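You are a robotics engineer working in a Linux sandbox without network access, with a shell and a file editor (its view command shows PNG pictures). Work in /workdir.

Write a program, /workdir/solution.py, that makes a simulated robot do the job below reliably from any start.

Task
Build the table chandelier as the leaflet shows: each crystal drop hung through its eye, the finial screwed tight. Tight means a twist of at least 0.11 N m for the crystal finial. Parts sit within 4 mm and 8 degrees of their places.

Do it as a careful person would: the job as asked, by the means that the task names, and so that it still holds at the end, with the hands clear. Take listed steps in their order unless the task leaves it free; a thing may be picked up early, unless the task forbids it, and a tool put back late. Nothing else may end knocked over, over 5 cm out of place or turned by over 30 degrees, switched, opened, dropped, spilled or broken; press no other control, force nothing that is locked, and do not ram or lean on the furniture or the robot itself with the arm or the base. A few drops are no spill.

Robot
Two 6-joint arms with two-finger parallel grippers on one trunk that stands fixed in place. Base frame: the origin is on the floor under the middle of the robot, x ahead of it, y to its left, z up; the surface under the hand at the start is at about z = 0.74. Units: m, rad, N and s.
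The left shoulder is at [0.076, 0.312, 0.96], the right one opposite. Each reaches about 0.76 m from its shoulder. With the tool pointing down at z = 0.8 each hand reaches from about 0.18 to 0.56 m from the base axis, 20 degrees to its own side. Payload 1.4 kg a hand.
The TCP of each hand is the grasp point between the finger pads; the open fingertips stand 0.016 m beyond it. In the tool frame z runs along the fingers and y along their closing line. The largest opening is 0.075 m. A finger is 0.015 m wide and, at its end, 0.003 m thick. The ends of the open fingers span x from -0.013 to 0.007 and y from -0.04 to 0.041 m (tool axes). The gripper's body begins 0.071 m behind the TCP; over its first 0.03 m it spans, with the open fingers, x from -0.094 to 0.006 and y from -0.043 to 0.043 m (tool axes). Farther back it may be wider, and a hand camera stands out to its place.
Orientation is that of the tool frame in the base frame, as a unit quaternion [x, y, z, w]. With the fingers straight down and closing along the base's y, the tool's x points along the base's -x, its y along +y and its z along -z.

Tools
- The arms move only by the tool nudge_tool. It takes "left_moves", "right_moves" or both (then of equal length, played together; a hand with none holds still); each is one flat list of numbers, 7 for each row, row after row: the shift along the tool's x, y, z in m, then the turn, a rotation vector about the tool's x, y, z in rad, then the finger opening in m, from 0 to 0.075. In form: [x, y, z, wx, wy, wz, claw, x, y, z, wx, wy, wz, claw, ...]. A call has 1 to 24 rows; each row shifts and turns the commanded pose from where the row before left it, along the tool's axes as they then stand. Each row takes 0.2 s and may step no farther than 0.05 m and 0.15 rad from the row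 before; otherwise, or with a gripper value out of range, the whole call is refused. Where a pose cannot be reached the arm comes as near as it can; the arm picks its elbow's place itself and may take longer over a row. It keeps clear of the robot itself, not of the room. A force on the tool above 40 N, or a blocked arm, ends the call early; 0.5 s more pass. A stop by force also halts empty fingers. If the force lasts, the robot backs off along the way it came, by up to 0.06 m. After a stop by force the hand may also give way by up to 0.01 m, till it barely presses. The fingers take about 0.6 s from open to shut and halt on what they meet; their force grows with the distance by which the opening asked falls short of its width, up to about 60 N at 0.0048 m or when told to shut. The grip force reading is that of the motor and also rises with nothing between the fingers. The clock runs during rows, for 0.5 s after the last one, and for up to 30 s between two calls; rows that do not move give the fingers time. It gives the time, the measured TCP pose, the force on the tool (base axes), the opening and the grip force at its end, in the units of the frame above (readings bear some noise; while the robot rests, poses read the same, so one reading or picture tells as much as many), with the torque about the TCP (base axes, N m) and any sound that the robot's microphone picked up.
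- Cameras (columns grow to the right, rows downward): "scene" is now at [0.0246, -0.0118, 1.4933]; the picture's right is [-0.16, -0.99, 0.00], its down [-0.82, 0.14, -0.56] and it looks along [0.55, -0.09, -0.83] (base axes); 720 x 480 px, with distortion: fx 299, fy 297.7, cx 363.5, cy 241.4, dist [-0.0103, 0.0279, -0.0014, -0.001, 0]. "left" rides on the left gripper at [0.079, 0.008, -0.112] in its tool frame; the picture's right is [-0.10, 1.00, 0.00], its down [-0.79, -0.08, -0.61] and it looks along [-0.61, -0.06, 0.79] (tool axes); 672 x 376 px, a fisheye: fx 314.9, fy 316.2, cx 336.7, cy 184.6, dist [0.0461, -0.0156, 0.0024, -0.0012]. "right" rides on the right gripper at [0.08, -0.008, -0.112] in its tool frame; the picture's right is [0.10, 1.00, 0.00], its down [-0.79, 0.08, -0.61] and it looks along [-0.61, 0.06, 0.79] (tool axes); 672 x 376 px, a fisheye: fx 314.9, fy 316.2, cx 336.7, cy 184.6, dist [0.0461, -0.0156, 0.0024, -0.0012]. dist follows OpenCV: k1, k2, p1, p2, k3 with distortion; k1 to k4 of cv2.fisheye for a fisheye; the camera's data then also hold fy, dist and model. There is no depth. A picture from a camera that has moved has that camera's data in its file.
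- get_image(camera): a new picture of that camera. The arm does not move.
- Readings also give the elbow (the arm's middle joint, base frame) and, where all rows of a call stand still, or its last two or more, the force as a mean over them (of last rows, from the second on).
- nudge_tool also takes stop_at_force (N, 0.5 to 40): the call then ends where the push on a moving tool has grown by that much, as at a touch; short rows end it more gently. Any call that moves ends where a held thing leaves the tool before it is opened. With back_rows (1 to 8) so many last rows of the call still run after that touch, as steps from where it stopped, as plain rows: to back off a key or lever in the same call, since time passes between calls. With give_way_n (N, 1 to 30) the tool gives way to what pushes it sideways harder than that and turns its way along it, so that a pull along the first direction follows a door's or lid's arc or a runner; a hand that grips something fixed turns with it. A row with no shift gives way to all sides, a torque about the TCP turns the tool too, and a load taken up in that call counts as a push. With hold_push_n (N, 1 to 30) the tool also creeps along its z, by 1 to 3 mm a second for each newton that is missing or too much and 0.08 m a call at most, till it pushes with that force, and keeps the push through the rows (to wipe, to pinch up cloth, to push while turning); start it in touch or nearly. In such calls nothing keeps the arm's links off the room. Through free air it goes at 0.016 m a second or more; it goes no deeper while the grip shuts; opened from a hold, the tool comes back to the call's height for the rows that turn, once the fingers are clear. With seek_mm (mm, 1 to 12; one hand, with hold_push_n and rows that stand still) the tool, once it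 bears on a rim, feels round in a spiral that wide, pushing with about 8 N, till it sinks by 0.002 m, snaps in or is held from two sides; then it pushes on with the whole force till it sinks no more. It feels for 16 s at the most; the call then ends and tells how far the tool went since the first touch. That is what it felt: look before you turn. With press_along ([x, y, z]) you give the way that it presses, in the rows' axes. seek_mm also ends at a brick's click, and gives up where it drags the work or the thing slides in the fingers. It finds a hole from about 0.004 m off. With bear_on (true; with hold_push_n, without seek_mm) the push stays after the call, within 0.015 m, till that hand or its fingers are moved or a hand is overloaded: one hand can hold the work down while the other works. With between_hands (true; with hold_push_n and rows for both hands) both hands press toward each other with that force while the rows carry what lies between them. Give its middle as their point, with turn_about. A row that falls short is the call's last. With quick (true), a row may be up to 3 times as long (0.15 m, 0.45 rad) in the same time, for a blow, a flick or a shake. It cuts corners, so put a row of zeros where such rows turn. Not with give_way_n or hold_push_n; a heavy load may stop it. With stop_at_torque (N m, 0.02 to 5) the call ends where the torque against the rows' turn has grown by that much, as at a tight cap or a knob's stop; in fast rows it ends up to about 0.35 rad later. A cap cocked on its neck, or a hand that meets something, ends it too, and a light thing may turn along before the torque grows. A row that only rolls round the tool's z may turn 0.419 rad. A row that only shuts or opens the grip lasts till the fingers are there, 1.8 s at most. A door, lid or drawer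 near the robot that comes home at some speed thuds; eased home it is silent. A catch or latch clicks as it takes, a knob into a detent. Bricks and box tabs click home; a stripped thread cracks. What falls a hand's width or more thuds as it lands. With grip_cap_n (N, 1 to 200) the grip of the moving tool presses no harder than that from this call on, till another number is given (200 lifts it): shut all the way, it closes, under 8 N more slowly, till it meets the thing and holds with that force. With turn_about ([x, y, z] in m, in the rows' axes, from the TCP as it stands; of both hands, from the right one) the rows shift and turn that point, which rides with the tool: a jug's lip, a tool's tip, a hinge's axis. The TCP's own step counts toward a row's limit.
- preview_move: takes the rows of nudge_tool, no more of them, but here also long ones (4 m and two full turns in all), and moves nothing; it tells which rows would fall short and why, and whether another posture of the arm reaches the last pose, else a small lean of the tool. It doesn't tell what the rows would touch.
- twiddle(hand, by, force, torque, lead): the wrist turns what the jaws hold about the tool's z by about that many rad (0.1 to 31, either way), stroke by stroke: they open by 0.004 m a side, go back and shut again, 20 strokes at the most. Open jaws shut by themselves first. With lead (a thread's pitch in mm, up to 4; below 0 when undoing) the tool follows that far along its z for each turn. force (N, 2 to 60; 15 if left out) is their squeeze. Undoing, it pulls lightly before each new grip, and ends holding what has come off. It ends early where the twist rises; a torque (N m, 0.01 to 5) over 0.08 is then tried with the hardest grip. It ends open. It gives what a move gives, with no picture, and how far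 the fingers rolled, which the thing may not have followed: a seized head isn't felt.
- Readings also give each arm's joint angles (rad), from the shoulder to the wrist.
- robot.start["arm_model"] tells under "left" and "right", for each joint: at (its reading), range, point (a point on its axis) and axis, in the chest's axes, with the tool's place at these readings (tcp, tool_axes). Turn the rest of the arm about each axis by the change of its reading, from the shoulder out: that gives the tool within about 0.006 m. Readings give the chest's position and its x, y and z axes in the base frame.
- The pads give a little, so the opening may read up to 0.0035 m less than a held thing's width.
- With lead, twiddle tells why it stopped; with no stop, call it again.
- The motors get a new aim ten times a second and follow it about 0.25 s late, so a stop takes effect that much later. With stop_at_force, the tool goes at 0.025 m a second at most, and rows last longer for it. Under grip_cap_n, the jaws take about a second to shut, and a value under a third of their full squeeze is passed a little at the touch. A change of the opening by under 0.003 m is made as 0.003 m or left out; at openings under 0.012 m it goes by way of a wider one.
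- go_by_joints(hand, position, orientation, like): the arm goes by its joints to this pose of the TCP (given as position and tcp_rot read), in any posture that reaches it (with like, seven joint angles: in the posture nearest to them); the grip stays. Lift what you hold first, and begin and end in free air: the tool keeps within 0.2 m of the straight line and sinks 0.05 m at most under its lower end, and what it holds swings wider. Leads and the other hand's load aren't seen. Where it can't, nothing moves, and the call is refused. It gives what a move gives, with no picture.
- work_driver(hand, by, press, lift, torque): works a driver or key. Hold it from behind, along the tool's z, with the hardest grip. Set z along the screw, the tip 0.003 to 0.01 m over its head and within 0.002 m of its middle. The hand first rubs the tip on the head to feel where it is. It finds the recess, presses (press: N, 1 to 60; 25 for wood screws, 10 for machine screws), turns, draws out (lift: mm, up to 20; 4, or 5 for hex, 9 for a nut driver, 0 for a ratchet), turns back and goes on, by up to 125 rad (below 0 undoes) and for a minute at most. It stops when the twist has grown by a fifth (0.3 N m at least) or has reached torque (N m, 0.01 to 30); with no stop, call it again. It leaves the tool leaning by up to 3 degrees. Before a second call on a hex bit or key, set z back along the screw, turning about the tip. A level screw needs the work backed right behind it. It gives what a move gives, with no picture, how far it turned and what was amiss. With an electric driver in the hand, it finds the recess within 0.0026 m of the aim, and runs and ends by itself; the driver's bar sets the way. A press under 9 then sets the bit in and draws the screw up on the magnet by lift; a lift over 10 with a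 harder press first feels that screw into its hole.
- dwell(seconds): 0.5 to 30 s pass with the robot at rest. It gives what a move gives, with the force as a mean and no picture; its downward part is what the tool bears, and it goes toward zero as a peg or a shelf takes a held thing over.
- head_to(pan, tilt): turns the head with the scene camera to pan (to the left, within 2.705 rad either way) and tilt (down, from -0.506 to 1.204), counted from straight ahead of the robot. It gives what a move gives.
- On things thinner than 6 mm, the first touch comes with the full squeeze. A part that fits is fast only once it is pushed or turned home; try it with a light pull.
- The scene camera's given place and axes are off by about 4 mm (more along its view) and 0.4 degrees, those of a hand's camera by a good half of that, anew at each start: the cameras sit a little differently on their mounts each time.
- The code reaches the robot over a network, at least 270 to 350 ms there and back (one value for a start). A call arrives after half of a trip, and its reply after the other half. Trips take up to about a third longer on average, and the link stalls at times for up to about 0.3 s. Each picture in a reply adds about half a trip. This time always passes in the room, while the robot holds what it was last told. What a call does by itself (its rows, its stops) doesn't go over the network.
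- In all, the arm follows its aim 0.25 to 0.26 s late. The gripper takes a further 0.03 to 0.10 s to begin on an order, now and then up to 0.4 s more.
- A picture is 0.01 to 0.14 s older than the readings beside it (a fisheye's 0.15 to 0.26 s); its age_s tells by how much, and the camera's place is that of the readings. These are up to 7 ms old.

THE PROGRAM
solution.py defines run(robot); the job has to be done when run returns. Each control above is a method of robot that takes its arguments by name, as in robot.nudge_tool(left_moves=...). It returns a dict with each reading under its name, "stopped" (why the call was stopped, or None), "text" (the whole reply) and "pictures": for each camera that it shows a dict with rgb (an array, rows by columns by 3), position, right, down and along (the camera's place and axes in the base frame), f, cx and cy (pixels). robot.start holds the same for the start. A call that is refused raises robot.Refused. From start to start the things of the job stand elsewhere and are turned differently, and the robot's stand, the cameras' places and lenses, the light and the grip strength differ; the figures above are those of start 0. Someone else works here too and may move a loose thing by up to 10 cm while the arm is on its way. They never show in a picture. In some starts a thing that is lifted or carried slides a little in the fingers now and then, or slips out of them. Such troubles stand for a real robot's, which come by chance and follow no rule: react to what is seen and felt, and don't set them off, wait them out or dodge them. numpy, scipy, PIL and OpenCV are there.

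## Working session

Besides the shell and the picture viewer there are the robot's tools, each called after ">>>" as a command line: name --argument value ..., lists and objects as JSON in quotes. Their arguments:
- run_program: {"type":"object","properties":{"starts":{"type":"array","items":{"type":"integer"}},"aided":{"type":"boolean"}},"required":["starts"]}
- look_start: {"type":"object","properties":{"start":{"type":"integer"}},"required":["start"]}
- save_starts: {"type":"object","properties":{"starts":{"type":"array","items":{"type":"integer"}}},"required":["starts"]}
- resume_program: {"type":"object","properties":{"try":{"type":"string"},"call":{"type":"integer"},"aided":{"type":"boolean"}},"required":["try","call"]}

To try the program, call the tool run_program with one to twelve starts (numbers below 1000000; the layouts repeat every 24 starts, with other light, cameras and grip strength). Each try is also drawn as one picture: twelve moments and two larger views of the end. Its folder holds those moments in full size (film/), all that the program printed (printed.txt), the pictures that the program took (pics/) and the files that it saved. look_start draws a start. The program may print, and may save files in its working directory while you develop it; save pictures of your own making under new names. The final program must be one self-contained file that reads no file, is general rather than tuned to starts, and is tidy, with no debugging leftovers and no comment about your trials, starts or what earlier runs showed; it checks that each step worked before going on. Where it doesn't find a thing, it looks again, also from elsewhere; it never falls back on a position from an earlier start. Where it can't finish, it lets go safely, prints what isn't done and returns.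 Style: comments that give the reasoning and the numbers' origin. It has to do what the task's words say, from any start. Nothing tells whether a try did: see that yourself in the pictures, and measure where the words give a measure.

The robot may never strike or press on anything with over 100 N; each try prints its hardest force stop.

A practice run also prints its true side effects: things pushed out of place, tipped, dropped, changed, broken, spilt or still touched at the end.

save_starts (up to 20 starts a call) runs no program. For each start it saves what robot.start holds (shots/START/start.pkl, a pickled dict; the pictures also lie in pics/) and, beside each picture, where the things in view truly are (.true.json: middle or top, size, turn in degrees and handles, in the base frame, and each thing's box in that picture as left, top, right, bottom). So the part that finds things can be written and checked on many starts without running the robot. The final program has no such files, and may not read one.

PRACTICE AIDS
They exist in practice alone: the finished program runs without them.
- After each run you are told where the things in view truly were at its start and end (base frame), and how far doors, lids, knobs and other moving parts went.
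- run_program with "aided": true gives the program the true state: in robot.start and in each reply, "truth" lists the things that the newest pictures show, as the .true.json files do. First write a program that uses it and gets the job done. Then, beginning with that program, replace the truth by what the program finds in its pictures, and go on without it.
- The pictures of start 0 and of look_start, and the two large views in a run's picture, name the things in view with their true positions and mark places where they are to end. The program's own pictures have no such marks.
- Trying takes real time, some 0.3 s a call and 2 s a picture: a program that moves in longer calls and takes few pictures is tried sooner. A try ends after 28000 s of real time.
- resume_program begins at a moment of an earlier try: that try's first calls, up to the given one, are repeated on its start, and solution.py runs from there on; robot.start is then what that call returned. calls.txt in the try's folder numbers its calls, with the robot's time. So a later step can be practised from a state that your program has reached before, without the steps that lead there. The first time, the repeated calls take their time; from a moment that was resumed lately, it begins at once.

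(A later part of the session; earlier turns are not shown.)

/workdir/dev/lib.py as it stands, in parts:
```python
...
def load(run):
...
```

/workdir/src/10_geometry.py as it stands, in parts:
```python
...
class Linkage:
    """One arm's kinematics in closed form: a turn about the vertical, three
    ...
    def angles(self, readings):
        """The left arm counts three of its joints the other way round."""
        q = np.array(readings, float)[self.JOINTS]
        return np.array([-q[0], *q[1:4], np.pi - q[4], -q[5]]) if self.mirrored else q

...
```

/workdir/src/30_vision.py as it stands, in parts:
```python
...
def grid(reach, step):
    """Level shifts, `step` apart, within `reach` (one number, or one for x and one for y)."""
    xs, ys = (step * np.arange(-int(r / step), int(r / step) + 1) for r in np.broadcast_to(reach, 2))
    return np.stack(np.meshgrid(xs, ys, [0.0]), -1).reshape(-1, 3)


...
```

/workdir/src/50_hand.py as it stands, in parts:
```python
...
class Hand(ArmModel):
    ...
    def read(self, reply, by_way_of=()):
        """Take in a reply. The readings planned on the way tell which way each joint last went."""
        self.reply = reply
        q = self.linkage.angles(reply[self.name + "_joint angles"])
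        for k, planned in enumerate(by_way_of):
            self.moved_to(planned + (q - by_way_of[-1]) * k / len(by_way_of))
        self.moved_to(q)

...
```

```bash
cd /workdir; cat src/40_belief.py src/60_workshop.py
```

```text
# ---------------------------------------------------------------------------
# Knowing where things are. The arms' readings are off by millimetres and
# degrees, so one Kalman filter estimates each arm's errors together with the
# things' poses, and every picture improves both.
# ---------------------------------------------------------------------------

class Belief:
    def __init__(self):
        self.values, self.doubt = np.zeros(0), np.zeros((0, 0))

    def add(self, deviations, values=0.0):
        """New unknowns with these standard deviations; returns their indices."""
        known, count = len(self.values), len(deviations)
        self.values = np.r_[self.values, np.broadcast_to(values, count)]
        self.doubt = np.pad(self.doubt, (0, count))
        self.doubt[known:, known:] = np.diag(np.square(deviations))
        return np.arange(known, known + count)

    def fade(self, indices, kept, doubt):
        """Keep only a share of these unknowns, and add new doubt about them."""
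        self.values[indices] *= kept
        self.doubt[indices] *= kept
        self.doubt[:, indices] *= kept
        self.doubt[np.ix_(indices, indices)] += doubt


class ArmModel:
    """Where an arm's tool and camera truly are at given readings. A joint's true
    angle is its reading, plus an offset, plus sag under the arm's weight, less
    its backlash in the direction it last went, plus a remainder that is only
    valid near the present posture."""

    DRIFT = 0.0015      # rad: the size of that remainder
    STEP = 0.0006       # rad: readings come in steps of 0.1 degrees

    def __init__(self, name, start, belief):
        self.name, self.belief = name, belief
        self.linkage = Linkage(start["arm_model"][name], np.array(start["chest position"]))
        self.side = 1 if name == "left" else -1
        # The camera's nominal place and axes on the gripper, from the robot's description.
        self.nominal_mount = pose(mm(79.5, 7.9 * self.side, -112), Rotation.from_euler(
            "ZYZ", [180 + 5.6 * self.side, 37.73, -90], degrees=True).as_matrix())
        self.offset = belief.add([0.02, 0.02, 0.02, 0.05, 0.04, 0.05])
        self.sag = belief.add([1e-5, 0.0015, 0.002, 0.008, 0.01, 1e-5], [0, 0.0008, 0.0008, 0.004, 0, 0])
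        self.backlash = belief.add(np.full(6, 0.0008), [0.0017, 0.0015, 0.0005, 0.0007, 0.001, 0.0011])
        self.remainder = belief.add(np.full(6, self.DRIFT))
        self.mount_error = belief.add(np.r_[mm(2, 2, 3), np.full(3, 0.25 * DEG)])
        self.base_error = belief.add(np.r_[mm(12, 6, 6), 0.005, 0.007, 1e-5])
        self.q = self.linkage.angles(start[name + "_joint angles"])
        self.last_way = np.zeros(6)     # -1 to 1: where each joint stands within its backlash

    def moved_to(self, q):
        self.last_way = self.way_after(self.last_way, q - self.q)
        kept = np.exp(-norm(q - self.q) / 0.6)
        self.belief.fade(self.remainder, kept, (1 - kept ** 2) * self.DRIFT ** 2 * np.eye(6))
        self.q = q

    @staticmethod
    def way_after(way, step):
        return np.clip(way + step / 0.003, -1, 1)

    def errors(self, q, way):
        v = self.belief.values
        return v[self.offset] + v[self.sag] * self.linkage.weight_torques(q) - v[self.backlash] * way + v[self.remainder]

    def solve(self, T):
        """True joint angles for a true tool pose, and the room that the readings then have."""
        q, room = self.linkage.solve(inverse(self.stand) @ T)
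        read = q - self.belief.values[self.offset]
        return q, min(room, (read - self.linkage.limits[:, 0]).min(), (self.linkage.limits[:, 1] - read).min())

    def frames(self):
        T, points, axes = self.linkage.forward(self.q + self.errors(self.q, self.last_way))
        stand = self.stand
        return stand @ T, carry(stand, points), axes @ stand[:3, :3].T

    @property
    def stand(self):
        """How the whole arm stands off its nominal place."""
        return changed(pose(self.linkage.base), self.belief.values[self.base_error]) @ pose(-self.linkage.base)

    @property
    def tool(self):
        return self.frames()[0]

    @property
    def mount(self):
        error = self.belief.values[self.mount_error]
        return self.nominal_mount @ pose(error[:3], turn(error[3:]))

    @property
    def camera(self):
        return self.tool @ self.mount

    def slopes(self, place, of_arm=True):
        """How a frame at `place` that rides on the camera changes with each unknown."""
        T, points, axes = self.frames()
        camera = T @ self.mount
        slopes, R = np.zeros((6, len(self.belief.values))), camera[:3, :3]
        slopes[:, self.mount_error] = np.block([[R, np.cross(R.T, place - camera[:3, 3]).T], [0 * R, R]])
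        if of_arm:
            joints = np.c_[np.cross(axes, place - points), axes].T
            slopes[:, self.offset] = slopes[:, self.remainder] = joints
            slopes[:, self.sag] = joints * self.linkage.weight_torques(self.q)
            slopes[:, self.backlash] = -joints * self.last_way
            slopes[:, self.base_error] = np.eye(6)
            slopes[:3, self.base_error[3:]] = np.cross(np.eye(3), place - points[0]).T
        return slopes


class Thing:
    """A rigid thing whose pose is among the belief's unknowns."""

    def __init__(self, name, parts, belief, symmetry=2 * np.pi):
        self.name, self.parts, self.belief = name, parts, belief
        self.symmetry = symmetry        # the turn after which it looks the same; 0 if it is round
        self.error = belief.add(np.ones(6))
        self.guess = None               # None while its place is unknown or it is in a hand
        self.base = None                # the thing that it rests on and moves with

    @property
    def pose(self):
        return changed(self.guess, self.belief.values[self.error])

    @property
    def place(self):
        return self.pose[:3, 3]

    def put(self, T, doubt, base=None):
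        """Believe it to be at T; on a base it shares that one's doubt besides."""
        self.guess, self.base = T, base
        self.belief.fade(self.error, 0.0, doubt)
        if base is not None:
            link, known = self.follows(base), self.belief.doubt
            shared = link @ known[base.error]
            known[self.error] += shared
            known[:, self.error] += shared.T
            known[np.ix_(self.error, self.error)] += shared[:, base.error] @ link.T

    def follows(self, base):
        """How its pose changes with that of a base that carries it."""
        return np.block([[np.eye(3), np.cross(np.eye(3), self.place - base.place).T], [np.zeros((3, 3)), np.eye(3)]])

    def shake(self, doubt, riders=()):
        """It may have been moved this much, and its riders with it."""
        things = [self, *riders]
        links = np.vstack([thing.follows(self) for thing in things])
        self.belief.fade(np.concatenate([thing.error for thing in things]), 1.0, links @ doubt @ links.T)


class Sighting:
    """What the belief expects of a thing in an arm's picture, and the way to
    take in what was found there."""

    def __init__(self, arm, thing):
        self.arm, self.thing = arm, thing
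        self.expected = self.seen_pose()
        slopes = -arm.slopes(self.expected[:3, 3], of_arm=thing is not None)
        if thing is not None:
            slopes[:, thing.error] = np.eye(6)
        self.shared = arm.belief.doubt @ slopes.T
        self.explained = slopes @ self.shared
        joints = slopes[:, arm.offset]
        self.doubt = self.explained + arm.STEP ** 2 * joints @ joints.T + spread(0.1, 0.03)

    def seen_pose(self):
        """With no thing, the sighting is of the arm's own fingers."""
        return self.arm.tool if self.thing is None else self.thing.pose

    def take_in(self, fit):
        belief, weight = self.arm.belief, np.linalg.inv(self.doubt)
        gain = self.shared @ weight
        aim = changed(self.expected, self.explained @ weight @ change_between(self.expected, fit.pose))
        aim = inverse(self.arm.camera) @ aim
        for _ in range(3):      # the first corrections are too large for one linear step
            belief.values += gain @ change_between(self.seen_pose(), self.arm.camera @ aim)
        belief.doubt -= gain @ (self.doubt - fit.doubt) @ gain.T
        belief.doubt = (belief.doubt + belief.doubt.T) / 2


# ---------------------------------------------------------------------------
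# The workshop: the things, looking at them, and ways that keep clear of them.
# ---------------------------------------------------------------------------

GOOD_SHARE = 0.6        # right fits bear out 0.7 of an outline or more, wrong ones little over half at best
WIDE_BERTH = 30 * MM    # more clearance than this is worth no detour


def on_table(shift, yaw):
    """The doubt about a thing that stands on something level (mm, degrees)."""
    return spread((shift, shift, 0.3), (0.05, 0.05, yaw))


def turned_doubt(doubt, R):
    both = np.kron(np.eye(2), R)
    return both @ doubt @ both.T


class Workshop:
    def __init__(self, robot):
        self.robot, self.belief = robot, Belief()
        self.left, self.right = Hand("left", robot, self.belief), Hand("right", robot, self.belief)
        self.things = []
        self.foot = self.add("foot", foot_parts(yaw_known=False), 0)
        self.large_star = self.add("large star", star_parts([*EYES["pink"], *EYES["clear"]]), np.pi / 2)
        self.small_star = self.add("small star", star_parts(EYES["purple"]), np.pi / 2)
        self.spacer = self.add("spacer", spacer_parts(), 0)
        self.finial = self.add("finial", finial_parts(), 0)
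        self.drops = {colour: [self.add(colour + " drop", drop_parts(colour), 0) for _ in RACK_HOLES] for colour in RACK_ROWS}
        self.rack = self.add("rack", rack_parts())
        self.mat = self.add("mat", mat_parts(), np.pi)
        self.leaflet = self.add("leaflet", leaflet_parts())
        self.table_edge = None

    def add(self, name, parts, *symmetry):
        self.things.append(Thing(name, parts, self.belief, *symmetry))
        return self.things[-1]

    def other(self, hand):
        return self.left if hand is self.right else self.right

    def placed(self, but=()):
        held = [thing for hand in (self.left, self.right) if hand.load for thing in hand.load.things]
        return [thing for thing in self.things if thing.guess is not None and thing not in (*but, *held)]

    def riders(self, base):
        direct = [thing for thing in self.things if thing.base is base]
        return direct + [rider for thing in direct for rider in self.riders(thing)]

    def whole(self, thing):
        """Its parts and those of its riders, in its frame."""
        return thing.parts + [part.moved(inverse(thing.pose) @ rider.pose)
                              for rider in self.riders(thing) for part in rider.parts]

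    def shake(self, thing, doubt):
        thing.shake(doubt, self.riders(thing))

    def relocate(self, thing, T, doubt):
        """It is now at T, and its riders have gone with it."""
        motion = T @ inverse(thing.pose)
        riders = [(rider, motion @ rider.pose) for rider in self.riders(thing)]
        thing.put(T, doubt)
        for rider, where in riders:
            rider.put(where, spread(0.5, 0.7), rider.base)

    # Looking with a hand's camera.

    def snap(self, hand):
        return Picture(self.robot.get_image(camera=hand.name)["pictures"][hand.name], hand.camera)

    def look(self, hand, *things):
        """Take a picture, improve the belief with these things, and return it and those that were seen."""
        picture = self.snap(hand)
        picture.hide(gripper_parts(hand.opening, hand.side), hand.tool)
        return picture, [thing for thing in things if self.sight(hand, picture, thing)]

    def sight(self, hand, picture, thing):
        # The rack's wood is plain; it is the beads in it that show its place well.
        group = [thing, *self.riders(thing)] if thing is self.rack else [thing]
        others = [(other.parts, other.pose) for other in self.placed(group) if other not in (self.mat, self.leaflet)]
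        if hand.load:
            others.append((hand.load.parts, hand.tool @ hand.load.grip))
        picture.camera = hand.camera
        sighting = Sighting(hand, thing)
        fit = locate(picture, self.whole(thing) if len(group) > 1 else thing.parts, sighting.expected, sighting.doubt, others)
        if fit.share < GOOD_SHARE or fit.count < max(10, 0.25 * len(fit.outline.points)):
            return False
        sighting.take_in(fit)
        picture.camera = hand.camera
        return True

    def see_fingers(self, hand):
        """The fingers' own outline tells how the camera sits on the gripper."""
        sighting = Sighting(hand, None)
        fit = locate(self.snap(hand), gripper_parts(hand.opening, hand.side), sighting.expected, sighting.doubt)
        if fit.share >= GOOD_SHARE:
            sighting.take_in(fit)

    def viewpoints(self, hand, target, distance, yaw, pitch):
        """Tool poses that show a point in the free part of the picture beyond the
        fingertips, those nearest to the wish first. Yaw counts from the arm's own direction."""
        way = target - hand.linkage.base
        options = []
        for far, side, lean in product((0, -0.03, 0.03, -0.06, 0.06, 0.1), range(-90, 91, 15), range(-15, 61, 15)):
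            R = attitude(np.arctan2(way[1], way[0]) + side * DEG, lean * DEG)
            T = pose(target - R @ ((distance + far) * unit([-0.4, 0, 1]) + hand.mount[:3, 3]), R)
            options.append((np.hypot(side - yaw, 2 * (lean - pitch)) + 500 * abs(far), T))
        return [T for _, T in sorted(options, key=lambda option: option[0])]

    def go_to_view(self, hand, target, distance=0.22, yaw=0, pitch=15):
        for T in self.viewpoints(hand, target, distance, yaw, pitch):
            if self.leeway(hand, [T]) >= WIDE_BERTH:
                return self.travel(hand, T)
        raise Trouble(f"the {hand.name} hand finds no place to look from")

    # Looking with the scene camera.

    def overview(self):
        for hand in (self.left, self.right):
            self.park(hand)
        self.robot.head_to(pan=-0.1, tilt=0.95)
        return Picture(self.robot.get_image(camera="scene")["pictures"]["scene"])

    @staticmethod
    def scan(picture, parts, height, yaws, xs=(0.3, 0.78), ys=(-0.62, 0.58)):
        """The best fit of a thing that stands anywhere in this part of the table. It is
        gone through in tiles, as a thing's outline changes with the side it is seen from."""
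        finds, step = [], 7 * MM
        for y in np.arange(ys[0] + 0.15, ys[1], 0.3):
            poses = [standing((np.mean(xs), y, height), yaw) for yaw in yaws]
            finds += search(picture, parts, poses, grid((np.ptp(xs) / 2, 0.155), step), step, keep=2)
        fits = [Fit(picture, parts, T, on_table(10, 6)) for _, T in sorted(finds, key=lambda find: -find[0])[:4]]
        return max(fits, key=lambda fit: fit.count * fit.share)

    @staticmethod
    def front_edge(picture, y, nearest_thing):
        """The x of the table's front edge near y: the sharpest change in a strip that ends before the things."""
        xs = np.arange(0.17, nearest_thing, 2 * MM)
        points = np.stack(np.meshgrid(xs, y + np.linspace(-0.06, 0.06, 13), [TABLE]), -1)[:, :, 0]
        values = sample(picture.measures[ANY], picture.project(points))
        changes = np.median(norm(values[:, 4:] - values[:, :-4]), axis=0)
        return xs[2:-2][np.flatnonzero(changes > min(0.25, 0.7 * changes.max()))[-1]]

    # Keeping clear.

    def clearances(self, hand, path, opening=None, ignore=(), with_load=True):
        """For each posture, the least gap to the table, the things and the other arm, up to a wide berth."""
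        points, extra = hand.hull(hand.opening if opening is None else opening, with_load)
        stand, along = hand.stand, np.linspace(2, 4, 9)
        cloud = []
        for q in path:
            T, joints, _ = hand.linkage.forward(q)
            forearm = np.transpose([np.interp(along, range(6), column) for column in joints.T])
            cloud.append(carry(stand, np.vstack([carry(T, points), forearm])))
        cloud, extra = np.vstack(cloud), np.tile(np.r_[extra, np.full(len(along), 45 * MM)], len(path))
        gaps = cloud[:, 2] - TABLE
        obstacles = [(thing.parts, thing.pose) for thing in self.placed(ignore)] + [(self.other(hand).links(), np.eye(4))]
        for parts, T in obstacles:
            corners = carry(T, np.vstack([carry(part.at, part.points) for part in parts]))
            low, high = corners.min(0), corners.max(0)
            near = np.arange(len(cloud))
            for axis in (2, 1, 0):
                near = near[np.abs(cloud[near, axis] - (low + high)[axis] / 2) < (high - low)[axis] / 2 + WIDE_BERTH + extra[near]]
            if len(near):
                local = carry(inverse(T), cloud[near])
                gaps[near] = np.min([gaps[near], *(part.distance(local) for part in parts)], axis=0)
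        return np.minimum((gaps - extra).reshape(len(path), -1).min(1), WIDE_BERTH)

    def leeway(self, hand, poses, *how, **more):
        """The least clearance over these tool poses; far below 0 if one is out of easy reach."""
        solved = [hand.solve(T) for T in poses]
        if min(room for _, room in solved) < 0.08:
            return -1.0
        return self.clearances(hand, [q for q, _ in solved], *how, **more).min()

    def raised(self, hand, q, by):
        """A posture with the tool higher up, and drawn in as far as the reach needs."""
        T = hand.stand @ hand.linkage.forward(q)[0]
        inward = unit((hand.linkage.base - T[:3, 3]) * [1, 1, 0])
        for back in np.arange(0, 0.2, 0.02):
            higher, room = hand.solve(shifted(T, by * Z + back * inward))
            if room > 0.08:
                return higher
        return q

    def route(self, hand, goal):
        """A path by the joints, which cannot leave the reach: straight, or rising at either end
        or both, whichever is shortest when coming near anything counts as a long way round."""
        start, best, least = hand.true_q, None, np.inf
        tightest = min(self.clearances(hand, [start, goal]).min() - 1 * MM, 8 * MM)
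        for up, down in sorted(product((0, 0.04, 0.09, 0.16, 0.24), repeat=2), key=sum):
            corners = np.array([start, self.raised(hand, start, up), self.raised(hand, goal, down), goal])
            path = np.vstack([np.linspace(a, b, int(np.abs(b - a).max() / 0.04) + 1, endpoint=False)
                              for a, b in zip(corners, corners[1:])] + [goal])
            lengths = hand.lengths(path)
            if lengths.sum() < least:
                gaps = self.clearances(hand, path)
                cost = lengths @ (1 + 30 * (1 - gaps[1:] / WIDE_BERTH) ** 2)
                if gaps.min() >= tightest and cost < least:
                    best, least = path, cost
        return best

    def travel(self, hand, T, speed=0.25):
        goal, room = hand.solve(T)
        path = self.route(hand, goal) if room > 0.02 else None
        if path is None:
            raise Trouble(f"the {hand.name} hand finds no free way")
        hand.run(path, speed)

    def park(self, hand):
        """High up at its own side, where it hides nothing from the scene camera."""
        T = pose((0.22, 0.53 * hand.side, 1.0), attitude(45 * DEG * hand.side, 0))
        if hand.off(T) > 0.02:
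            self.travel(hand, T)
```

```bash
cd /workdir; cat src/70_job.py dev/debug.py dev/lib.py dev/x1.py dev/build.sh
```

```text
# ---------------------------------------------------------------------------
# The job.
# ---------------------------------------------------------------------------

def stem_width(picture, foot):
    """The direction from which a picture shows the square stem, and how wide it looks."""
    way = picture.eye - foot[:3, 3]
    across = np.arange(-11, 11, 0.1) * MM
    heights = np.linspace(COLLAR_TOP + 20 * MM, STEM_SHOULDER - 8 * MM, 24)
    pixels = picture.project(foot[:3, 3] + heights[:, None, None] * Z + across[:, None] * unit(np.cross(Z, way)))
    lines = sample(picture.measures[YELLOW], pixels)[picture.look_up(picture.clear, pixels).all(1)]
    if len(lines) < 8:
        return None
    slope = np.gradient(cv2.GaussianBlur(np.median(lines, axis=0), (0, 0), 5).ravel())
    half = len(across) // 2
    return np.arctan2(way[1], way[0]), across[half + slope[half:].argmin()] - across[slope[:half].argmax()]


class Job(Workshop):
    # Distance, yaw and pitch of views unlike enough to tell an arm's errors apart.
    FIRST_VIEWS = [(0.3, 0, 15), (0.24, 60, 15), (0.24, 30, 45), (0.24, -30, 45), (0.24, -60, 15), (0.2, 0, -15)]

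    def survey(self):
        for hand in (self.left, self.right):
            hand.anchor()
        picture = self.overview()
        hung = [(drop, pose(rack_place(colour, k))) for colour in RACK_ROWS for k, drop in enumerate(self.drops[colour])]
        filled_rack = self.rack.parts + [part.moved(T) for drop, T in hung for part in drop.parts]
        facing = np.arange(-48, 49, 6) * DEG
        for thing, parts, height, yaws in (
                (self.mat, self.mat.parts, TABLE, facing), (self.rack, filled_rack, TABLE, facing),
                (self.foot, self.foot.parts, TABLE, [0]),
                (self.large_star, self.large_star.parts, MAT_TOP, np.arange(0, 90, 10) * DEG),
                (self.small_star, self.small_star.parts, MAT_TOP, np.arange(0, 90, 15) * DEG)):
            fit = self.scan(picture, parts, height, yaws)
            thing.put(fit.pose, on_table(7, 3 if thing.symmetry else 0.01))
            if thing is self.large_star:
                picture.hide(parts, fit.pose)
        for drop, T in hung:
            drop.put(self.rack.pose @ T, spread((0.6, 0.6, 0.2), 0.3), self.rack)
        self.spacer.put(standing(carry(self.mat.pose, mm(-35, -70, 10))), on_table(5, 0.01))
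        fit = self.scan(picture, self.leaflet.parts, TABLE, np.arange(-28, 29, 4) * DEG, xs=(0.58, 0.9))
        self.leaflet.put(fit.pose, on_table(7, 3))
        nearest = min(carry(thing.pose, thing.parts[0].points)[:, 0].min() for thing in (self.mat, self.rack, self.foot))
        self.table_edge = self.front_edge(picture, self.foot.place[1], max(nearest, self.foot.place[0] - 0.16) - 15 * MM)

    def calibrate(self, hand, target, things):
        for k, view in enumerate(self.FIRST_VIEWS):
            self.go_to_view(hand, target, *view)
            if k < 2:
                self.see_fingers(hand)
            if things[0] not in self.look(hand, *things)[1] and k == 0:
                raise Trouble(f"the {things[0].name} is not where it was seen")

    def measure_stem(self, hand):
        """A square looks the wider the more it is turned, so its width from several sides gives its yaw."""
        widths = []
        for yaw in (0, 40, 20, -20, -40):
            self.go_to_view(hand, self.foot.place + 0.12 * Z, 0.19, yaw, 45)
            picture, seen = self.look(hand, self.foot)
            if not seen:
                raise Trouble("the foot is not where it was seen")
            widths.append(stem_width(picture, self.foot.pose))
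        sides, widths = np.transpose([width for width in widths if width])
        yaws = np.arange(0, 90, 0.5) * DEG
        misses = widths - STEM_SIDE * (np.abs(np.cos(sides - yaws[:, None])) + np.abs(np.sin(sides - yaws[:, None])))
        # Blur widens all of them alike, by a little.
        yaw = yaws[np.argmin(misses.var(1) + 0.1 * misses.mean(1) ** 2)]
        self.foot.guess = pose(self.foot.guess[:3, 3], turn(yaw * Z))
        self.foot.shake(spread(0, (0, 0, 2)))
        self.foot.parts, self.foot.symmetry = foot_parts(), np.pi / 2
        return sides, widths, yaw

    def expect(self, hand, thing, *more):
        if thing not in self.look(hand, *more, thing)[1]:
            raise Trouble(f"the {thing.name} is not where it was seen")

    def take(self, hand, thing, grip, width, force, approach, beside=()):
        """`grip` is the tool's pose in the thing's frame, `approach` the way from there to where the hand waits first."""
        hand.set_claw(width + 16 * MM)
        self.travel(hand, shifted(thing.pose @ grip, approach))
        self.expect(hand, thing, *beside)
        hand.settle(shifted(thing.pose @ grip, approach), 2 * MM)
        hand.slide(thing.pose @ grip)
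        self.look(hand, thing)
        hand.settle(thing.pose @ grip, 0.6 * MM)
        off = (inverse(hand.tool) @ thing.pose @ grip)[:3, 3]
        hand.set_claw(0, force)
        if not -4 * MM < hand.opening - width < 2.5 * MM:
            raise Trouble(f"the fingers missed the {thing.name}")
        # The fingers centre it between them; along them it stays where it was.
        hand.load = Load([thing, *self.riders(thing)], self.whole(thing), pose(off * [1, 0, 1]) @ inverse(grip), hand.opening)

    def let_go(self, hand, away):
        hand.set_claw(hand.load.width + 14 * MM)
        hand.load = None
        hand.slide(shifted(hand.tool, away))

    def places_for_foot(self):
        """Free places on the table, those best in both arms' reach first."""
        places = grid((0.15, 0.25), 10 * MM) + [self.table_edge + 0.22, 0, TABLE]
        free = np.ones(len(places), bool)
        for thing, room in ((self.mat, 0.072), (self.rack, 0.115)):
            free &= thing.parts[0].distance(carry(inverse(thing.pose), places)) > room
        places = places[free]
        strain = [norm((places - hand.linkage.base)[:, :2]) / reach for hand, reach in ((self.right, 0.42), (self.left, 0.48))]
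        return places[np.argsort(np.max(strain, axis=0))]

    def move_foot(self, hand, goal):
        lift, start = 10 * MM * Z, self.foot.pose
        options = []
        for quarter, pitch in product(range(4), range(30, 71, 5)):
            grip = pose(0.15 * Z, attitude(quarter * np.pi / 2, pitch * DEG))
            back = -0.05 * (start @ grip)[:3, 2]
            room = min(hand.solve(T)[1] for T in (shifted(start @ grip, lift), shifted(start @ grip, back), goal @ grip))
            options.append((min(room, 0.4) - 0.004 * abs(pitch - 45), grip, back))
        _, grip, back = max(options, key=lambda option: option[0])
        self.take(hand, self.foot, grip, STEM_SIDE, 40, back)
        unloaded = hand.bias.copy(), hand.friction.copy()
        hand.settle(shifted(start @ grip, lift), 2 * MM, 8)
        hand.slide(shifted(goal @ grip, lift))
        hand.settle(shifted(goal @ grip, lift), 2 * MM)
        hand.slide(goal @ grip, 0.02, learn=False)
        hand.bias, hand.friction = unloaded
        hand.slide(goal @ grip, learn=False)
        T = hand.tool @ hand.load.grip
        self.relocate(self.foot, standing(np.r_[T[:2, 3], TABLE], yaw_of(T)), on_table(3, 1.5))
        self.let_go(hand, -0.05 * hand.tool[:3, 2])
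        self.expect(hand, self.foot)

# ======================= dev only =======================
import sys,pickle,time,traceback,os
np.set_printoptions(linewidth=250,suppress=True,precision=1)
class Counting:
    def __init__(s,robot,n=0): s.r=robot; s.n=n; s.start=robot.start; s.Refused=robot.Refused; s.t=robot.start.get('t',0); s.truth=robot.start.get('truth'); s.pics=0; s.replies=[]
    def __getattr__(s,name):
        f=getattr(s.r,name)
        def g(**k):
            r=f(**k); s.n+=1; s.t=r.get('t',s.t)
            if r.get('truth'): s.truth=r['truth']
            if name=='get_image': s.pics+=1; s.last_pic='%03d_%s'%(s.n,k['camera'])
            else: s.replies.append((s.n,name,k,{a:b for a,b in r.items() if a not in('text','pictures','truth')}))
            extra=[l for l in r.get('text','').split('\n') if l and not l.startswith(('t:','left_','right_','chest','head','truth')) and 'joints allow' not in l]
            if r.get('stopped') or (extra and name!='get_image'): note('  !',name,r.get('stopped'),' | '.join(extra)[:400])
            return r
        return g
ROB=None; JOB=None; CMDS=[]; FITS=[]
def note(*a): print('%4d %6.1f'%(ROB.n,ROB.t),*a,flush=True)
def wrap_(cls,name,after=None,before=None):
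    f=getattr(cls,name)
    def g(s,*a,**k):
        b=before(s,*a,**k) if before else None
        r=f(s,*a,**k)
        if after: after(s,r,b,*a,**k)
        return r
    setattr(cls,name,g)
def _follow(s,r,b,path,*a,**k):
    T=s.stand@s.linkage.forward(path[-1])[0]; d=change_between(T,s.tool)
    CMDS.append((ROB.n,s.name,path,s.true_q,s.q.copy(),s.linkage.solve(s.command)[0],s.bias.copy(),s.friction.copy(),s.load.thing.name if s.load else None,s.reply[s.name+'_wrist_force'],s.reply[s.name+'_torque']))
    note('  mv',s.name[0],len(path),'at',(T[:3,3]*1e3).round(),(np.array(heading_of(T))/DEG).round(),'err',d[:3]*1e3,d[3:]/DEG,'dq',((s.true_q-path[-1])*1e3).round(),'b',(s.bias*1e3).round(),'f',(s.friction*1e3).round())
wrap_(Hand,'follow',_follow)
wrap_(Hand,'set_claw',lambda s,r,b,*a,**k:note('  claw',s.name[0],a,'->',s.opening,s.reply[s.name+'_gripper_force']))
_locate=locate
def locate(picture,parts,expected,doubt,*a,**k):
    f=_locate(picture,parts,expected,doubt,*a,**k); d=change_between(expected,f.pose)
    fr=sys._getframe(1); name=getattr(fr.f_locals.get('thing'),'name',fr.f_code.co_name)
    note('  see',ROB.last_pic,name,'%.2f %d/%d'%(f.share,f.count,len(f.outline.points)),'sd',np.sqrt(np.diag(doubt))[:3]*1e3,'d',d[:3]*1e3,d[3:]/DEG)
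    if len(f.outline.points): FITS.append((ROB.last_pic,name,f.share,picture.project(f.outline.at(f.pose)[0]).astype(np.float16),picture.project(f.outline.at(expected)[0]).astype(np.float16)))
    return f
def truth_of(name): return [t for t in (ROB.truth or []) if name in t['name']]
def checkpoint(job,tag):
    for o in (job,job.left,job.right): o.robot=None
    pickle.dump((job,ROB.n),open('ck_%s.pkl'%tag,'wb'))
    for o in (job,job.left,job.right): o.robot=ROB
    note('== checkpoint',tag)
class _U(pickle.Unpickler):
    def find_class(s,m,n): return globals()[n] if n in globals() and isinstance(globals()[n],type) and not m.startswith(('numpy','scipy')) else super().find_class(m,n)
def restore(path):
    global JOB
    job,n=_U(open(path,'rb')).load(); ROB.n=n
    for o in (job,job.left,job.right): o.robot=ROB
    JOB=job; return job
def run(robot):
    global ROB
    import types
    m=sys.modules.setdefault(Job.__module__,types.ModuleType(Job.__module__))
    for k,v in list(globals().items()):
        if isinstance(v,type): setattr(m,k,v)
    sys.stdout=open('out.txt','w'); ROB=Counting(robot); t0=time.time(); end='ok'
    try: experiment(ROB)
    except Exception as e: traceback.print_exc(file=sys.stdout); end=repr(e)
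    finally:
        pickle.dump(dict(cmds=CMDS,fits=FITS,replies=ROB.replies),open('dbg.pkl','wb')); sys.stdout.flush(); sys.stdout=sys.__stdout__
        print('END',end,'calls',ROB.n,'pics',ROB.pics,'t',ROB.t,'cpu %.0f'%time.process_time())
import glob,pickle,sys,time,json,os
for f in sorted(glob.glob('/workdir/src/[0-8]*.py')): exec(compile(open(f).read(),f,'exec'))
np.set_printoptions(linewidth=200,suppress=True,precision=2)
def load(run):
    L=pickle.load(open(f'/workdir/runs/{run}/log.pkl','rb')); out=[]; last=None; truth=None; hist=[]
    for name,k,r in L:
        if 'left_position' in r: last=r; hist.append(r)
        if name=='get_image':
            c=k['camera']
            if c=='scene' and truth is None: truth=r.get('truth')
            out.append(dict(cam=c,p=r['pictures'][c],r=last,truth=r.get('truth'),hist=hist)); hist=[]
    return L[0][2],out,truth
def draw(pic,items,box=None,scale=3,label='',gamma=0.7):
    """items: (outline, pose, colour)"""
    im=(255*(pic.rgb/255)**gamma).astype(np.uint8)[...,::-1]
    pts=[pic.project(o.at(T)[0]) if hasattr(o,'at') else pic.project(carry(T,o)) for o,T,c in items]
    H,W=im.shape[:2]
    if box is None:
        a=np.vstack(pts); a=a[(a[:,0]>0)&(a[:,0]<W)&(a[:,1]>0)&(a[:,1]<H)]
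        box=(0,0,W,H) if not len(a) else (max(0,int(a[:,0].min())-15),max(0,int(a[:,1].min())-15),min(W,int(a[:,0].max())+15),min(H,int(a[:,1].max())+15))
    x0,y0,x1,y1=box
    if scale>20: scale=scale/max(x1-x0,y1-y0)
    im=cv2.resize(np.ascontiguousarray(im[y0:y1,x0:x1]),None,fx=scale,fy=scale,interpolation=cv2.INTER_CUBIC)
    for p,(o,T,c) in zip(pts,items):
        ok=pic.look_up(pic.clear,p)
        for (u,v),k in zip((p-[x0,y0]+0.5)*scale-0.5,ok):
            cv2.circle(im,(int(u*8),int(v*8)),8,c if k else (128,128,128),-1,cv2.LINE_AA,3)
    if pic.fisheye: im=im[::-1,::-1].copy()
    cv2.putText(im,label,(4,16),0,0.5,(0,255,255),1)
    return im
def sheet(ims,cols,out='/workdir/view/a.png'):
    H=max(i.shape[0] for i in ims);W=max(i.shape[1] for i in ims)
    ims=[cv2.copyMakeBorder(i,0,H-i.shape[0],0,W-i.shape[1],0) for i in ims]
    while len(ims)%cols: ims.append(np.zeros_like(ims[0]))
    cv2.imwrite(out,np.vstack([np.hstack(ims[i:i+cols]) for i in range(0,len(ims),cols)]))
def experiment(robot):
    j=Job(robot); j.survey(); note('edge',j.table_edge,[(t.name,(t.place*1e3).round()) for t in j.placed() if 'drop' not in t.name])
    j.calibrate(j.right,(j.large_star.place+j.small_star.place)/2,[j.large_star,j.small_star,j.mat,j.spacer,j.foot])
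    s,w,y=j.measure_stem(j.right); note('stem',s/DEG,w*1e3,y/DEG,truth_of('foot'))
    checkpoint(j,'a')
    P=j.places_for_foot(); note(P[:3]*1e3)
    j.move_foot(j.right,standing(P[0],yaw_of(j.foot.pose))); note(j.foot.place*1e3,yaw_of(j.foot.pose)/DEG,truth_of('foot'))
    j.park(j.right)
    j.calibrate(j.left,j.rack.place+0.06*Z,[j.rack,j.foot])
    j.park(j.left)
    checkpoint(j,'b')
#!/bin/bash
# build.sh [experiment.py] : dev build with logging; no argument: the clean program
cd /workdir
if [ -z "$1" ]; then cat src/*.py > solution.py; else cat src/*.py dev/debug.py dev/$1 > solution.py; fi
python -m pyflakes solution.py 2>/dev/null | head; python -m py_compile solution.py
```

```bash
cd /workdir; cat > dev/j1.py <<'E'
exec(open('/workdir/dev/lib.py').read())
np.set_printoptions(precision=0,linewidth=250)
D,am,ch=pickle.load(open('runs/011_start8/ident.pkl','rb'))
L={h:Linkage(am[h],np.array(ch)) for h in('left','right')}
print(D[0][1]['text'])
prev=None;t0=0
for Q,r in D[:50]:
    q=L['right'].angles(r['right_joint angles'])
    if Q is not None: cmd=Q[1][-1]; s='mv%2d'%len(Q[1])
    else: s='dw  '
    if prev is not None: print(s,'%.1f'%(r['t']-t0),'dcmd',(cmd-pc)*1e3,'dq',(q-prev)*1e3,'cmd-q',(cmd-q)*1e3,'F',np.array(r['right_wrist_force']))
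    prev=q;pc=cmd;t0=r['t']
E
python dev/j1.py
```

```text
t: 7.0
left_position: [0.3594, 0.3638, 0.9977]
left_tcp_rot: [0.0, 0.987, 0.005, 0.163]
left_wrist_force: [3.5, 2.5, 2.0]
left_torque: [0.05, 0.08, -0.02]
left_gripper_width: 0.0751
left_gripper_force: 0.1
left_joint angles: [-0.213, -0.003, 0.0, 1.752, 1.07, 1.513, -0.204]
left_elbow: [0.078, 0.3039, 1.224]
right_position: [0.3599, -0.359, 0.9988]
right_tcp_rot: [0.004, 0.987, -0.001, 0.161]
right_wrist_force: [3.2, 0.6, 2.1]
right_torque: [-0.01, 0.04, -0.05]
right_gripper_width: 0.0751
right_gripper_force: 0.1
right_joint angles: [-0.199, 0.0, 0.0, 1.745, 1.08, 1.511, -0.183]
right_elbow: [0.0801, -0.3041, 1.224]
left joints allow a turn about the tool's z of: [1.92, -2.269]
right joints allow a turn about the tool's z of: [2.269, -1.92]
chest position: [0.0001, -0.0001, 0.9598]
chest axes: [[1.0, 0.0, 0.0], [0.0, 1.0, 0.0], [0.0, 0.0, 1.0]]
head pan, tilt: [-0.098, 0.941]
dw   1.9 dcmd [0. 0. 0. 0. 0. 0.] dq [-2.  0.  0.  0.  0. -2.] cmd-q [ -7. -22.  19. -23. -11. -11.] F [4. 1. 2.]
mv 5 1.8 dcmd [ 2. -4. -4.  9. 57. 52.] dq [-3. -7.  6. -5. 27. 23.] cmd-q [ -2. -19.  10.  -9.  19.  19.] F [ 2. -0.  2.]
dw   1.7 dcmd [0. 0. 0. 0. 0. 0.] dq [ 0. -2.  0.  0.  7.  7.] cmd-q [ -2. -17.  10.  -9.  12.  12.] F [3. 0. 1.]
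mv 2 1.3 dcmd [ 15. -16.  10.  15.  17. -13.] dq [  5. -14.   3.   2.  14.   0.] cmd-q [  7. -19.  17.   5.  15.  -1.] F [ 4. -1.  2.]
mv 3 1.5 dcmd [ 5. -4.  5. -4.  0.  6.] dq [2. 0. 0. 0. 1. 0.] cmd-q [ 10. -23.  21.   0.  14.   5.] F [ 4. -2.  1.]
dw   1.6 dcmd [0. 0. 0. 0. 0. 0.] dq [0. 0. 0. 0. 0. 0.] cmd-q [ 10. -23.  21.   0.  14.   5.] F [ 4. -3.  1.]
mv 5 1.9 dcmd [-10.   9.   1. -60. -42. -71.] dq [ -2.  -1.   9. -42. -15. -53.] cmd-q [  2. -12.  13. -18. -12. -13.] F [ 3. -0.  2.]
mv 3 1.4 dcmd [ -1. -12.  20.   6.  24.  16.] dq [ 0. -2. 17. -4.  0. -1.] cmd-q [  1. -22.  16.  -8.  12.   4.] F [ 4. -1.  2.]
dw   1.7 dcmd [0. 0. 0. 0. 0. 0.] dq [0. 0. 0. 0. 0. 0.] cmd-q [  1. -22.  16.  -8.  12.   4.] F [ 3. -1.  3.]
mv 8 2.4 dcmd [ 4. 12.  6. -5. 23.  6.] dq [ 2.  0. 11. -3. 19.  0.] cmd-q [  3. -10.  12. -10.  15.  10.] F [ 3. -1.  2.]
mv 1 1.1 dcmd [ -5.   8. -30.  19. -30.  30.] dq [-2.  0.  0.  2. -4. 24.] cmd-q [ -0.  -2. -18.   6. -11.  16.] F [-2.  1. -2.]
dw   1.6 dcmd [0. 0. 0. 0. 0. 0.] dq [ 0.  0. -2.  0.  0.  3.] cmd-q [ -0.  -2. -16.   6. -11.  13.] F [-1.  0. -3.]
mv 3 1.5 dcmd [ 12. -24.  16.   3.   1.  11.] dq [ 5. -4.  2.  0.  0. 13.] cmd-q [  7. -22.  -2.  10.  -9.  11.] F [ 2. -2. -1.]
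mv 3 1.6 dcmd [-0. 14.  5. 11.  8.  9.] dq [0. 0. 0. 5. 0. 7.] cmd-q [ 7. -9.  4. 15. -1. 13.] F [ 2. -1.  1.]
dw   1.7 dcmd [0. 0. 0. 0. 0. 0.] dq [0. 0. 0. 0. 0. 1.] cmd-q [ 7. -9.  4. 15. -1. 12.] F [ 2. -2.  0.]
mv 2 1.2 dcmd [  4.  29. -18.  -9. -60. -39.] dq [  2.   9.  -2.   2. -43. -14.] cmd-q [  9.  11. -12.   5. -18. -13.] F [-4. -1. -2.]
mv 1 1.1 dcmd [  3.  -1. -22. -11.  -5.   1.] dq [  5.   0. -23.   0.  -6.  -3.] cmd-q [  7.  11. -11.  -6. -17.  -9.] F [-4.  0. -1.]
dw   1.6 dcmd [0. 0. 0. 0. 0. 0.] dq [ 0.  2. -1.  0. -1.  0.] cmd-q [  7.   9. -10.  -6. -16.  -9.] F [-4.  1. -1.]
mv 2 1.3 dcmd [ 11.   5.  -5. -12.  17.   8.] dq [ 7.  0.  0. -4.  1.  0.] cmd-q [ 11.  14. -15. -14.  -0.  -1.] F [-4.  0. -2.]
mv 3 1.4 dcmd [-63. -26.  -5.  34. -49.  12.] dq [-42.  -2.   0.   4. -31.   2.] cmd-q [ -9. -10. -20.  16. -18.   8.] F [-0.  1. -3.]
dw   1.7 dcmd [0. 0. 0. 0. 0. 0.] dq [ 0.  0. -2.  1. -3.  0.] cmd-q [ -9. -10. -18.  15. -15.   8.] F [-0.  0. -2.]
mv 3 1.4 dcmd [ -4.  26.  -8. -27. -28.   3.] dq [ -5.   4. -12.   2. -25.   1.] cmd-q [ -8.  12. -14. -14. -18.  10.] F [-3.  2. -2.]
mv 5 1.9 dcmd [-12.   3. -13.   9. -10.  -4.] dq [-10.   1.  -7.  -2. -12.   0.] cmd-q [-11.  14. -20.  -3. -16.   6.] F [-3.  2. -2.]
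dw   1.6 dcmd [0. 0. 0. 0. 0. 0.] dq [0. 0. 0. 0. 0. 0.] cmd-q [-11.  14. -20.  -3. -16.   6.] F [-3.  2. -2.]
mv 3 1.5 dcmd [ 30. -35.  26.  19.  90. -44.] dq [ 12.  -1.   0.   6.  56. -26.] cmd-q [  7. -20.   6.  10.  18. -12.] F [ 2. -2.  0.]
mv 2 1.2 dcmd [ -6. -23.   0. -11.  -3.  -7.] dq [  0. -28.   1.   0.   3.  -7.] cmd-q [  1. -15.   5.  -1.  12. -13.] F [ 2. -1.  1.]
dw   1.7 dcmd [0. 0. 0. 0. 0. 0.] dq [0. 0. 0. 0. 2. 0.] cmd-q [  1. -15.   5.  -1.  10. -13.] F [ 3. -1.  1.]
mv 3 1.4 dcmd [  1.   1.  -3.   7.  -4. -25.] dq [  0.   0.   0.   0.   0. -22.] cmd-q [  2. -14.   2.   6.   6. -16.] F [ 3. -1.  1.]
mv 2 1.3 dcmd [  4.  48.  32.  28. -15.  38.] dq [ 0. 24. 20. 24. -4.  1.] cmd-q [ 7. 10. 14. 10. -5. 21.] F [-0.  0.  1.]
dw   1.6 dcmd [0. 0. 0. 0. 0. 0.] dq [0. 0. 0. 0. 0. 6.] cmd-q [ 7. 10. 14. 10. -5. 15.] F [-1. -1.  0.]
mv 3 1.5 dcmd [-8. -3.  8. 12.  4. 20.] dq [-2.  0.  7. 11.  0. 21.] cmd-q [ 1.  8. 15. 11. -1. 14.] F [1. 1. 1.]
mv 2 1.2 dcmd [17. -9. 17. -8. 11.  8.] dq [12.  0. 12.  1.  2. 14.] cmd-q [ 5. -2. 20.  1.  8.  8.] F [ 2. -1.  2.]
dw   1.7 dcmd [0. 0. 0. 0. 0. 0.] dq [0. 0. 0. 0. 0. 1.] cmd-q [ 5. -2. 20.  1.  8.  7.] F [ 0. -1.  2.]
mv 5 2.0 dcmd [ -5. -26. -60.  10. -63. -35.] dq [  0.  -7. -30.   7. -36. -14.] cmd-q [  0. -20. -10.   5. -19. -14.] F [ 1. -1. -2.]
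mv 8 2.5 dcmd [-11.   5. -12.  11.  10.  10.] dq [-5. -5. -2.  4. -6. -3.] cmd-q [ -5. -11. -20.  12.  -3.  -1.] F [ 0.  0. -3.]
dw   1.6 dcmd [0. 0. 0. 0. 0. 0.] dq [ 0.  0. -5.  2.  0. -2.] cmd-q [ -5. -11. -15.  10.  -3.   1.] F [-0. -0. -3.]
mv 1 1.1 dcmd [  2.  11.  23.  14.  19. -12.] dq [ 0.  0.  0. 12.  6. -3.] cmd-q [-3.  0.  8. 12. 10. -8.] F [2. 0. 0.]
mv 1 1.0 dcmd [ 16.   1.  18. -30.  30.  30.] dq [ 5.  2.  7.  3. 22.  5.] cmd-q [  8.  -0.  19. -21.  18.  17.] F [ 1. -1.  2.]
dw   1.6 dcmd [0. 0. 0. 0. 0. 0.] dq [0. 0. 2. 0. 2. 0.] cmd-q [  8.  -0.  17. -21.  16.  17.] F [ 2. -3.  2.]
mv 2 1.3 dcmd [ -6. -24.   9.   9.   0.   4.] dq [-1. -7. 12. -1.  4.  5.] cmd-q [  2. -17.  14. -11.  13.  16.] F [ 4. -1.  2.]
mv21 5.1 dcmd [ 346.   92.  -20. -423.  513.  682.] dq [ 343.   62.   -5. -418.  511.  686.] cmd-q [  5.  13.  -1. -16.  15.  11.] F [-2. -2.  0.]
dw   1.8 dcmd [0. 0. 0. 0. 0. 0.] dq [0. 0. 0. 0. 2. 2.] cmd-q [  5.  13.  -1. -16.  13.   9.] F [-2. -1.  0.]
mv 2 1.3 dcmd [19. -6. -1. -4. -2. 21.] dq [20. -1.  0. -3.  1. 19.] cmd-q [  4.   8.  -2. -18.  10.  11.] F [-1. -1. -0.]
dw   1.6 dcmd [0. 0. 0. 0. 0. 0.] dq [1. 0. 0. 0. 2. 3.] cmd-q [  3.   8.  -2. -18.   8.   8.] F [-1. -1. -0.]
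mv 3 1.4 dcmd [ 1. -3. 18.  5.  4.  0.] dq [ 0.  0.  5. -4.  0.  0.] cmd-q [ 4.  4. 11. -9. 12.  9.] F [2. 1. 2.]
mv 2 1.3 dcmd [  4.  26. -11. -10.  11.   4.] dq [  0.   8.   0. -10.   0.   0.] cmd-q [ 8. 22. -0. -9. 23. 13.] F [-1. -1.  1.]
dw   1.6 dcmd [0. 0. 0. 0. 0. 0.] dq [ 0.  2.  2. -2.  0.  0.] cmd-q [ 8. 20. -2. -7. 23. 13.] F [-1. -1.  1.]
mv 3 1.5 dcmd [-27. -30.  -9.   9. -26.  23.] dq [-10.   2.   0.   0.   4.  25.] cmd-q [ -8. -12. -11.   2.  -7.  11.] F [ 0.  0. -2.]
mv 5 1.9 dcmd [-1. -3.  0.  3.  7. 12.] dq [ 0. -2.  0.  0.  0.  9.] cmd-q [ -9. -13. -11.   5.  -0.  14.] F [ 1.  1. -2.]
```

```bash
cd /workdir; cat > dev/j2.py <<'E'
exec(open('/workdir/dev/lib.py').read())
import matplotlib; matplotlib.use('Agg'); import matplotlib.pyplot as plt
fig,ax=plt.subplots(4,6,figsize=(24,14))
for a,(run,hi) in enumerate(product(('011_start8','011_start3'),(0,1))):
    D,am,ch=pickle.load(open(f'runs/{run}/ident.pkl','rb')); h=('left','right')[hi]
    L=Linkage(am[h],np.array(ch)); prev=None; P=-1; R=[]
    for k,(Q,r) in enumerate(D):
        q=L.angles(r[h+'_joint angles'])
        if Q is None: continue
        if len(Q[0])>15: P+=1
        cmd=Q[hi][-1]
        q2=L.angles(D[k+1][1][h+'_joint angles']) if k+1<len(D) and D[k+1][0] is None else None
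        if prev is not None and len(Q[0])<15: R.append((P,(q-prev)*1e3,(cmd-q)*1e3,None if q2 is None else (cmd-q2)*1e3,len(Q[0])))
        prev=q if q2 is None else q2
    for j in range(6):
        for P,dq,e,e2,n in R:
            c='C%d'%P
            ax[a,j].plot(dq[j],e[j],'o',color=c,ms=4)
            if e2 is not None: ax[a,j].plot([dq[j]]*2,[e[j],e2[j]],'-',color=c)
        ax[a,j].set_xlim(-50,50); ax[a,j].set_ylim(-35,35); ax[a,j].grid(); ax[a,j].set_title(f'{run} {h} J{j+1}')
plt.tight_layout(); plt.savefig('view/a.png',dpi=75)
E
python dev/j2.py
```

```text
Traceback (most recent call last):
  File "/workdir/dev/j2.py", line 2, in <module>
    import matplotlib; matplotlib.use('Agg'); import matplotlib.pyplot as plt
    ^^^^^^^^^^^^^^^^^
ModuleNotFoundError: No module named 'matplotlib'
```

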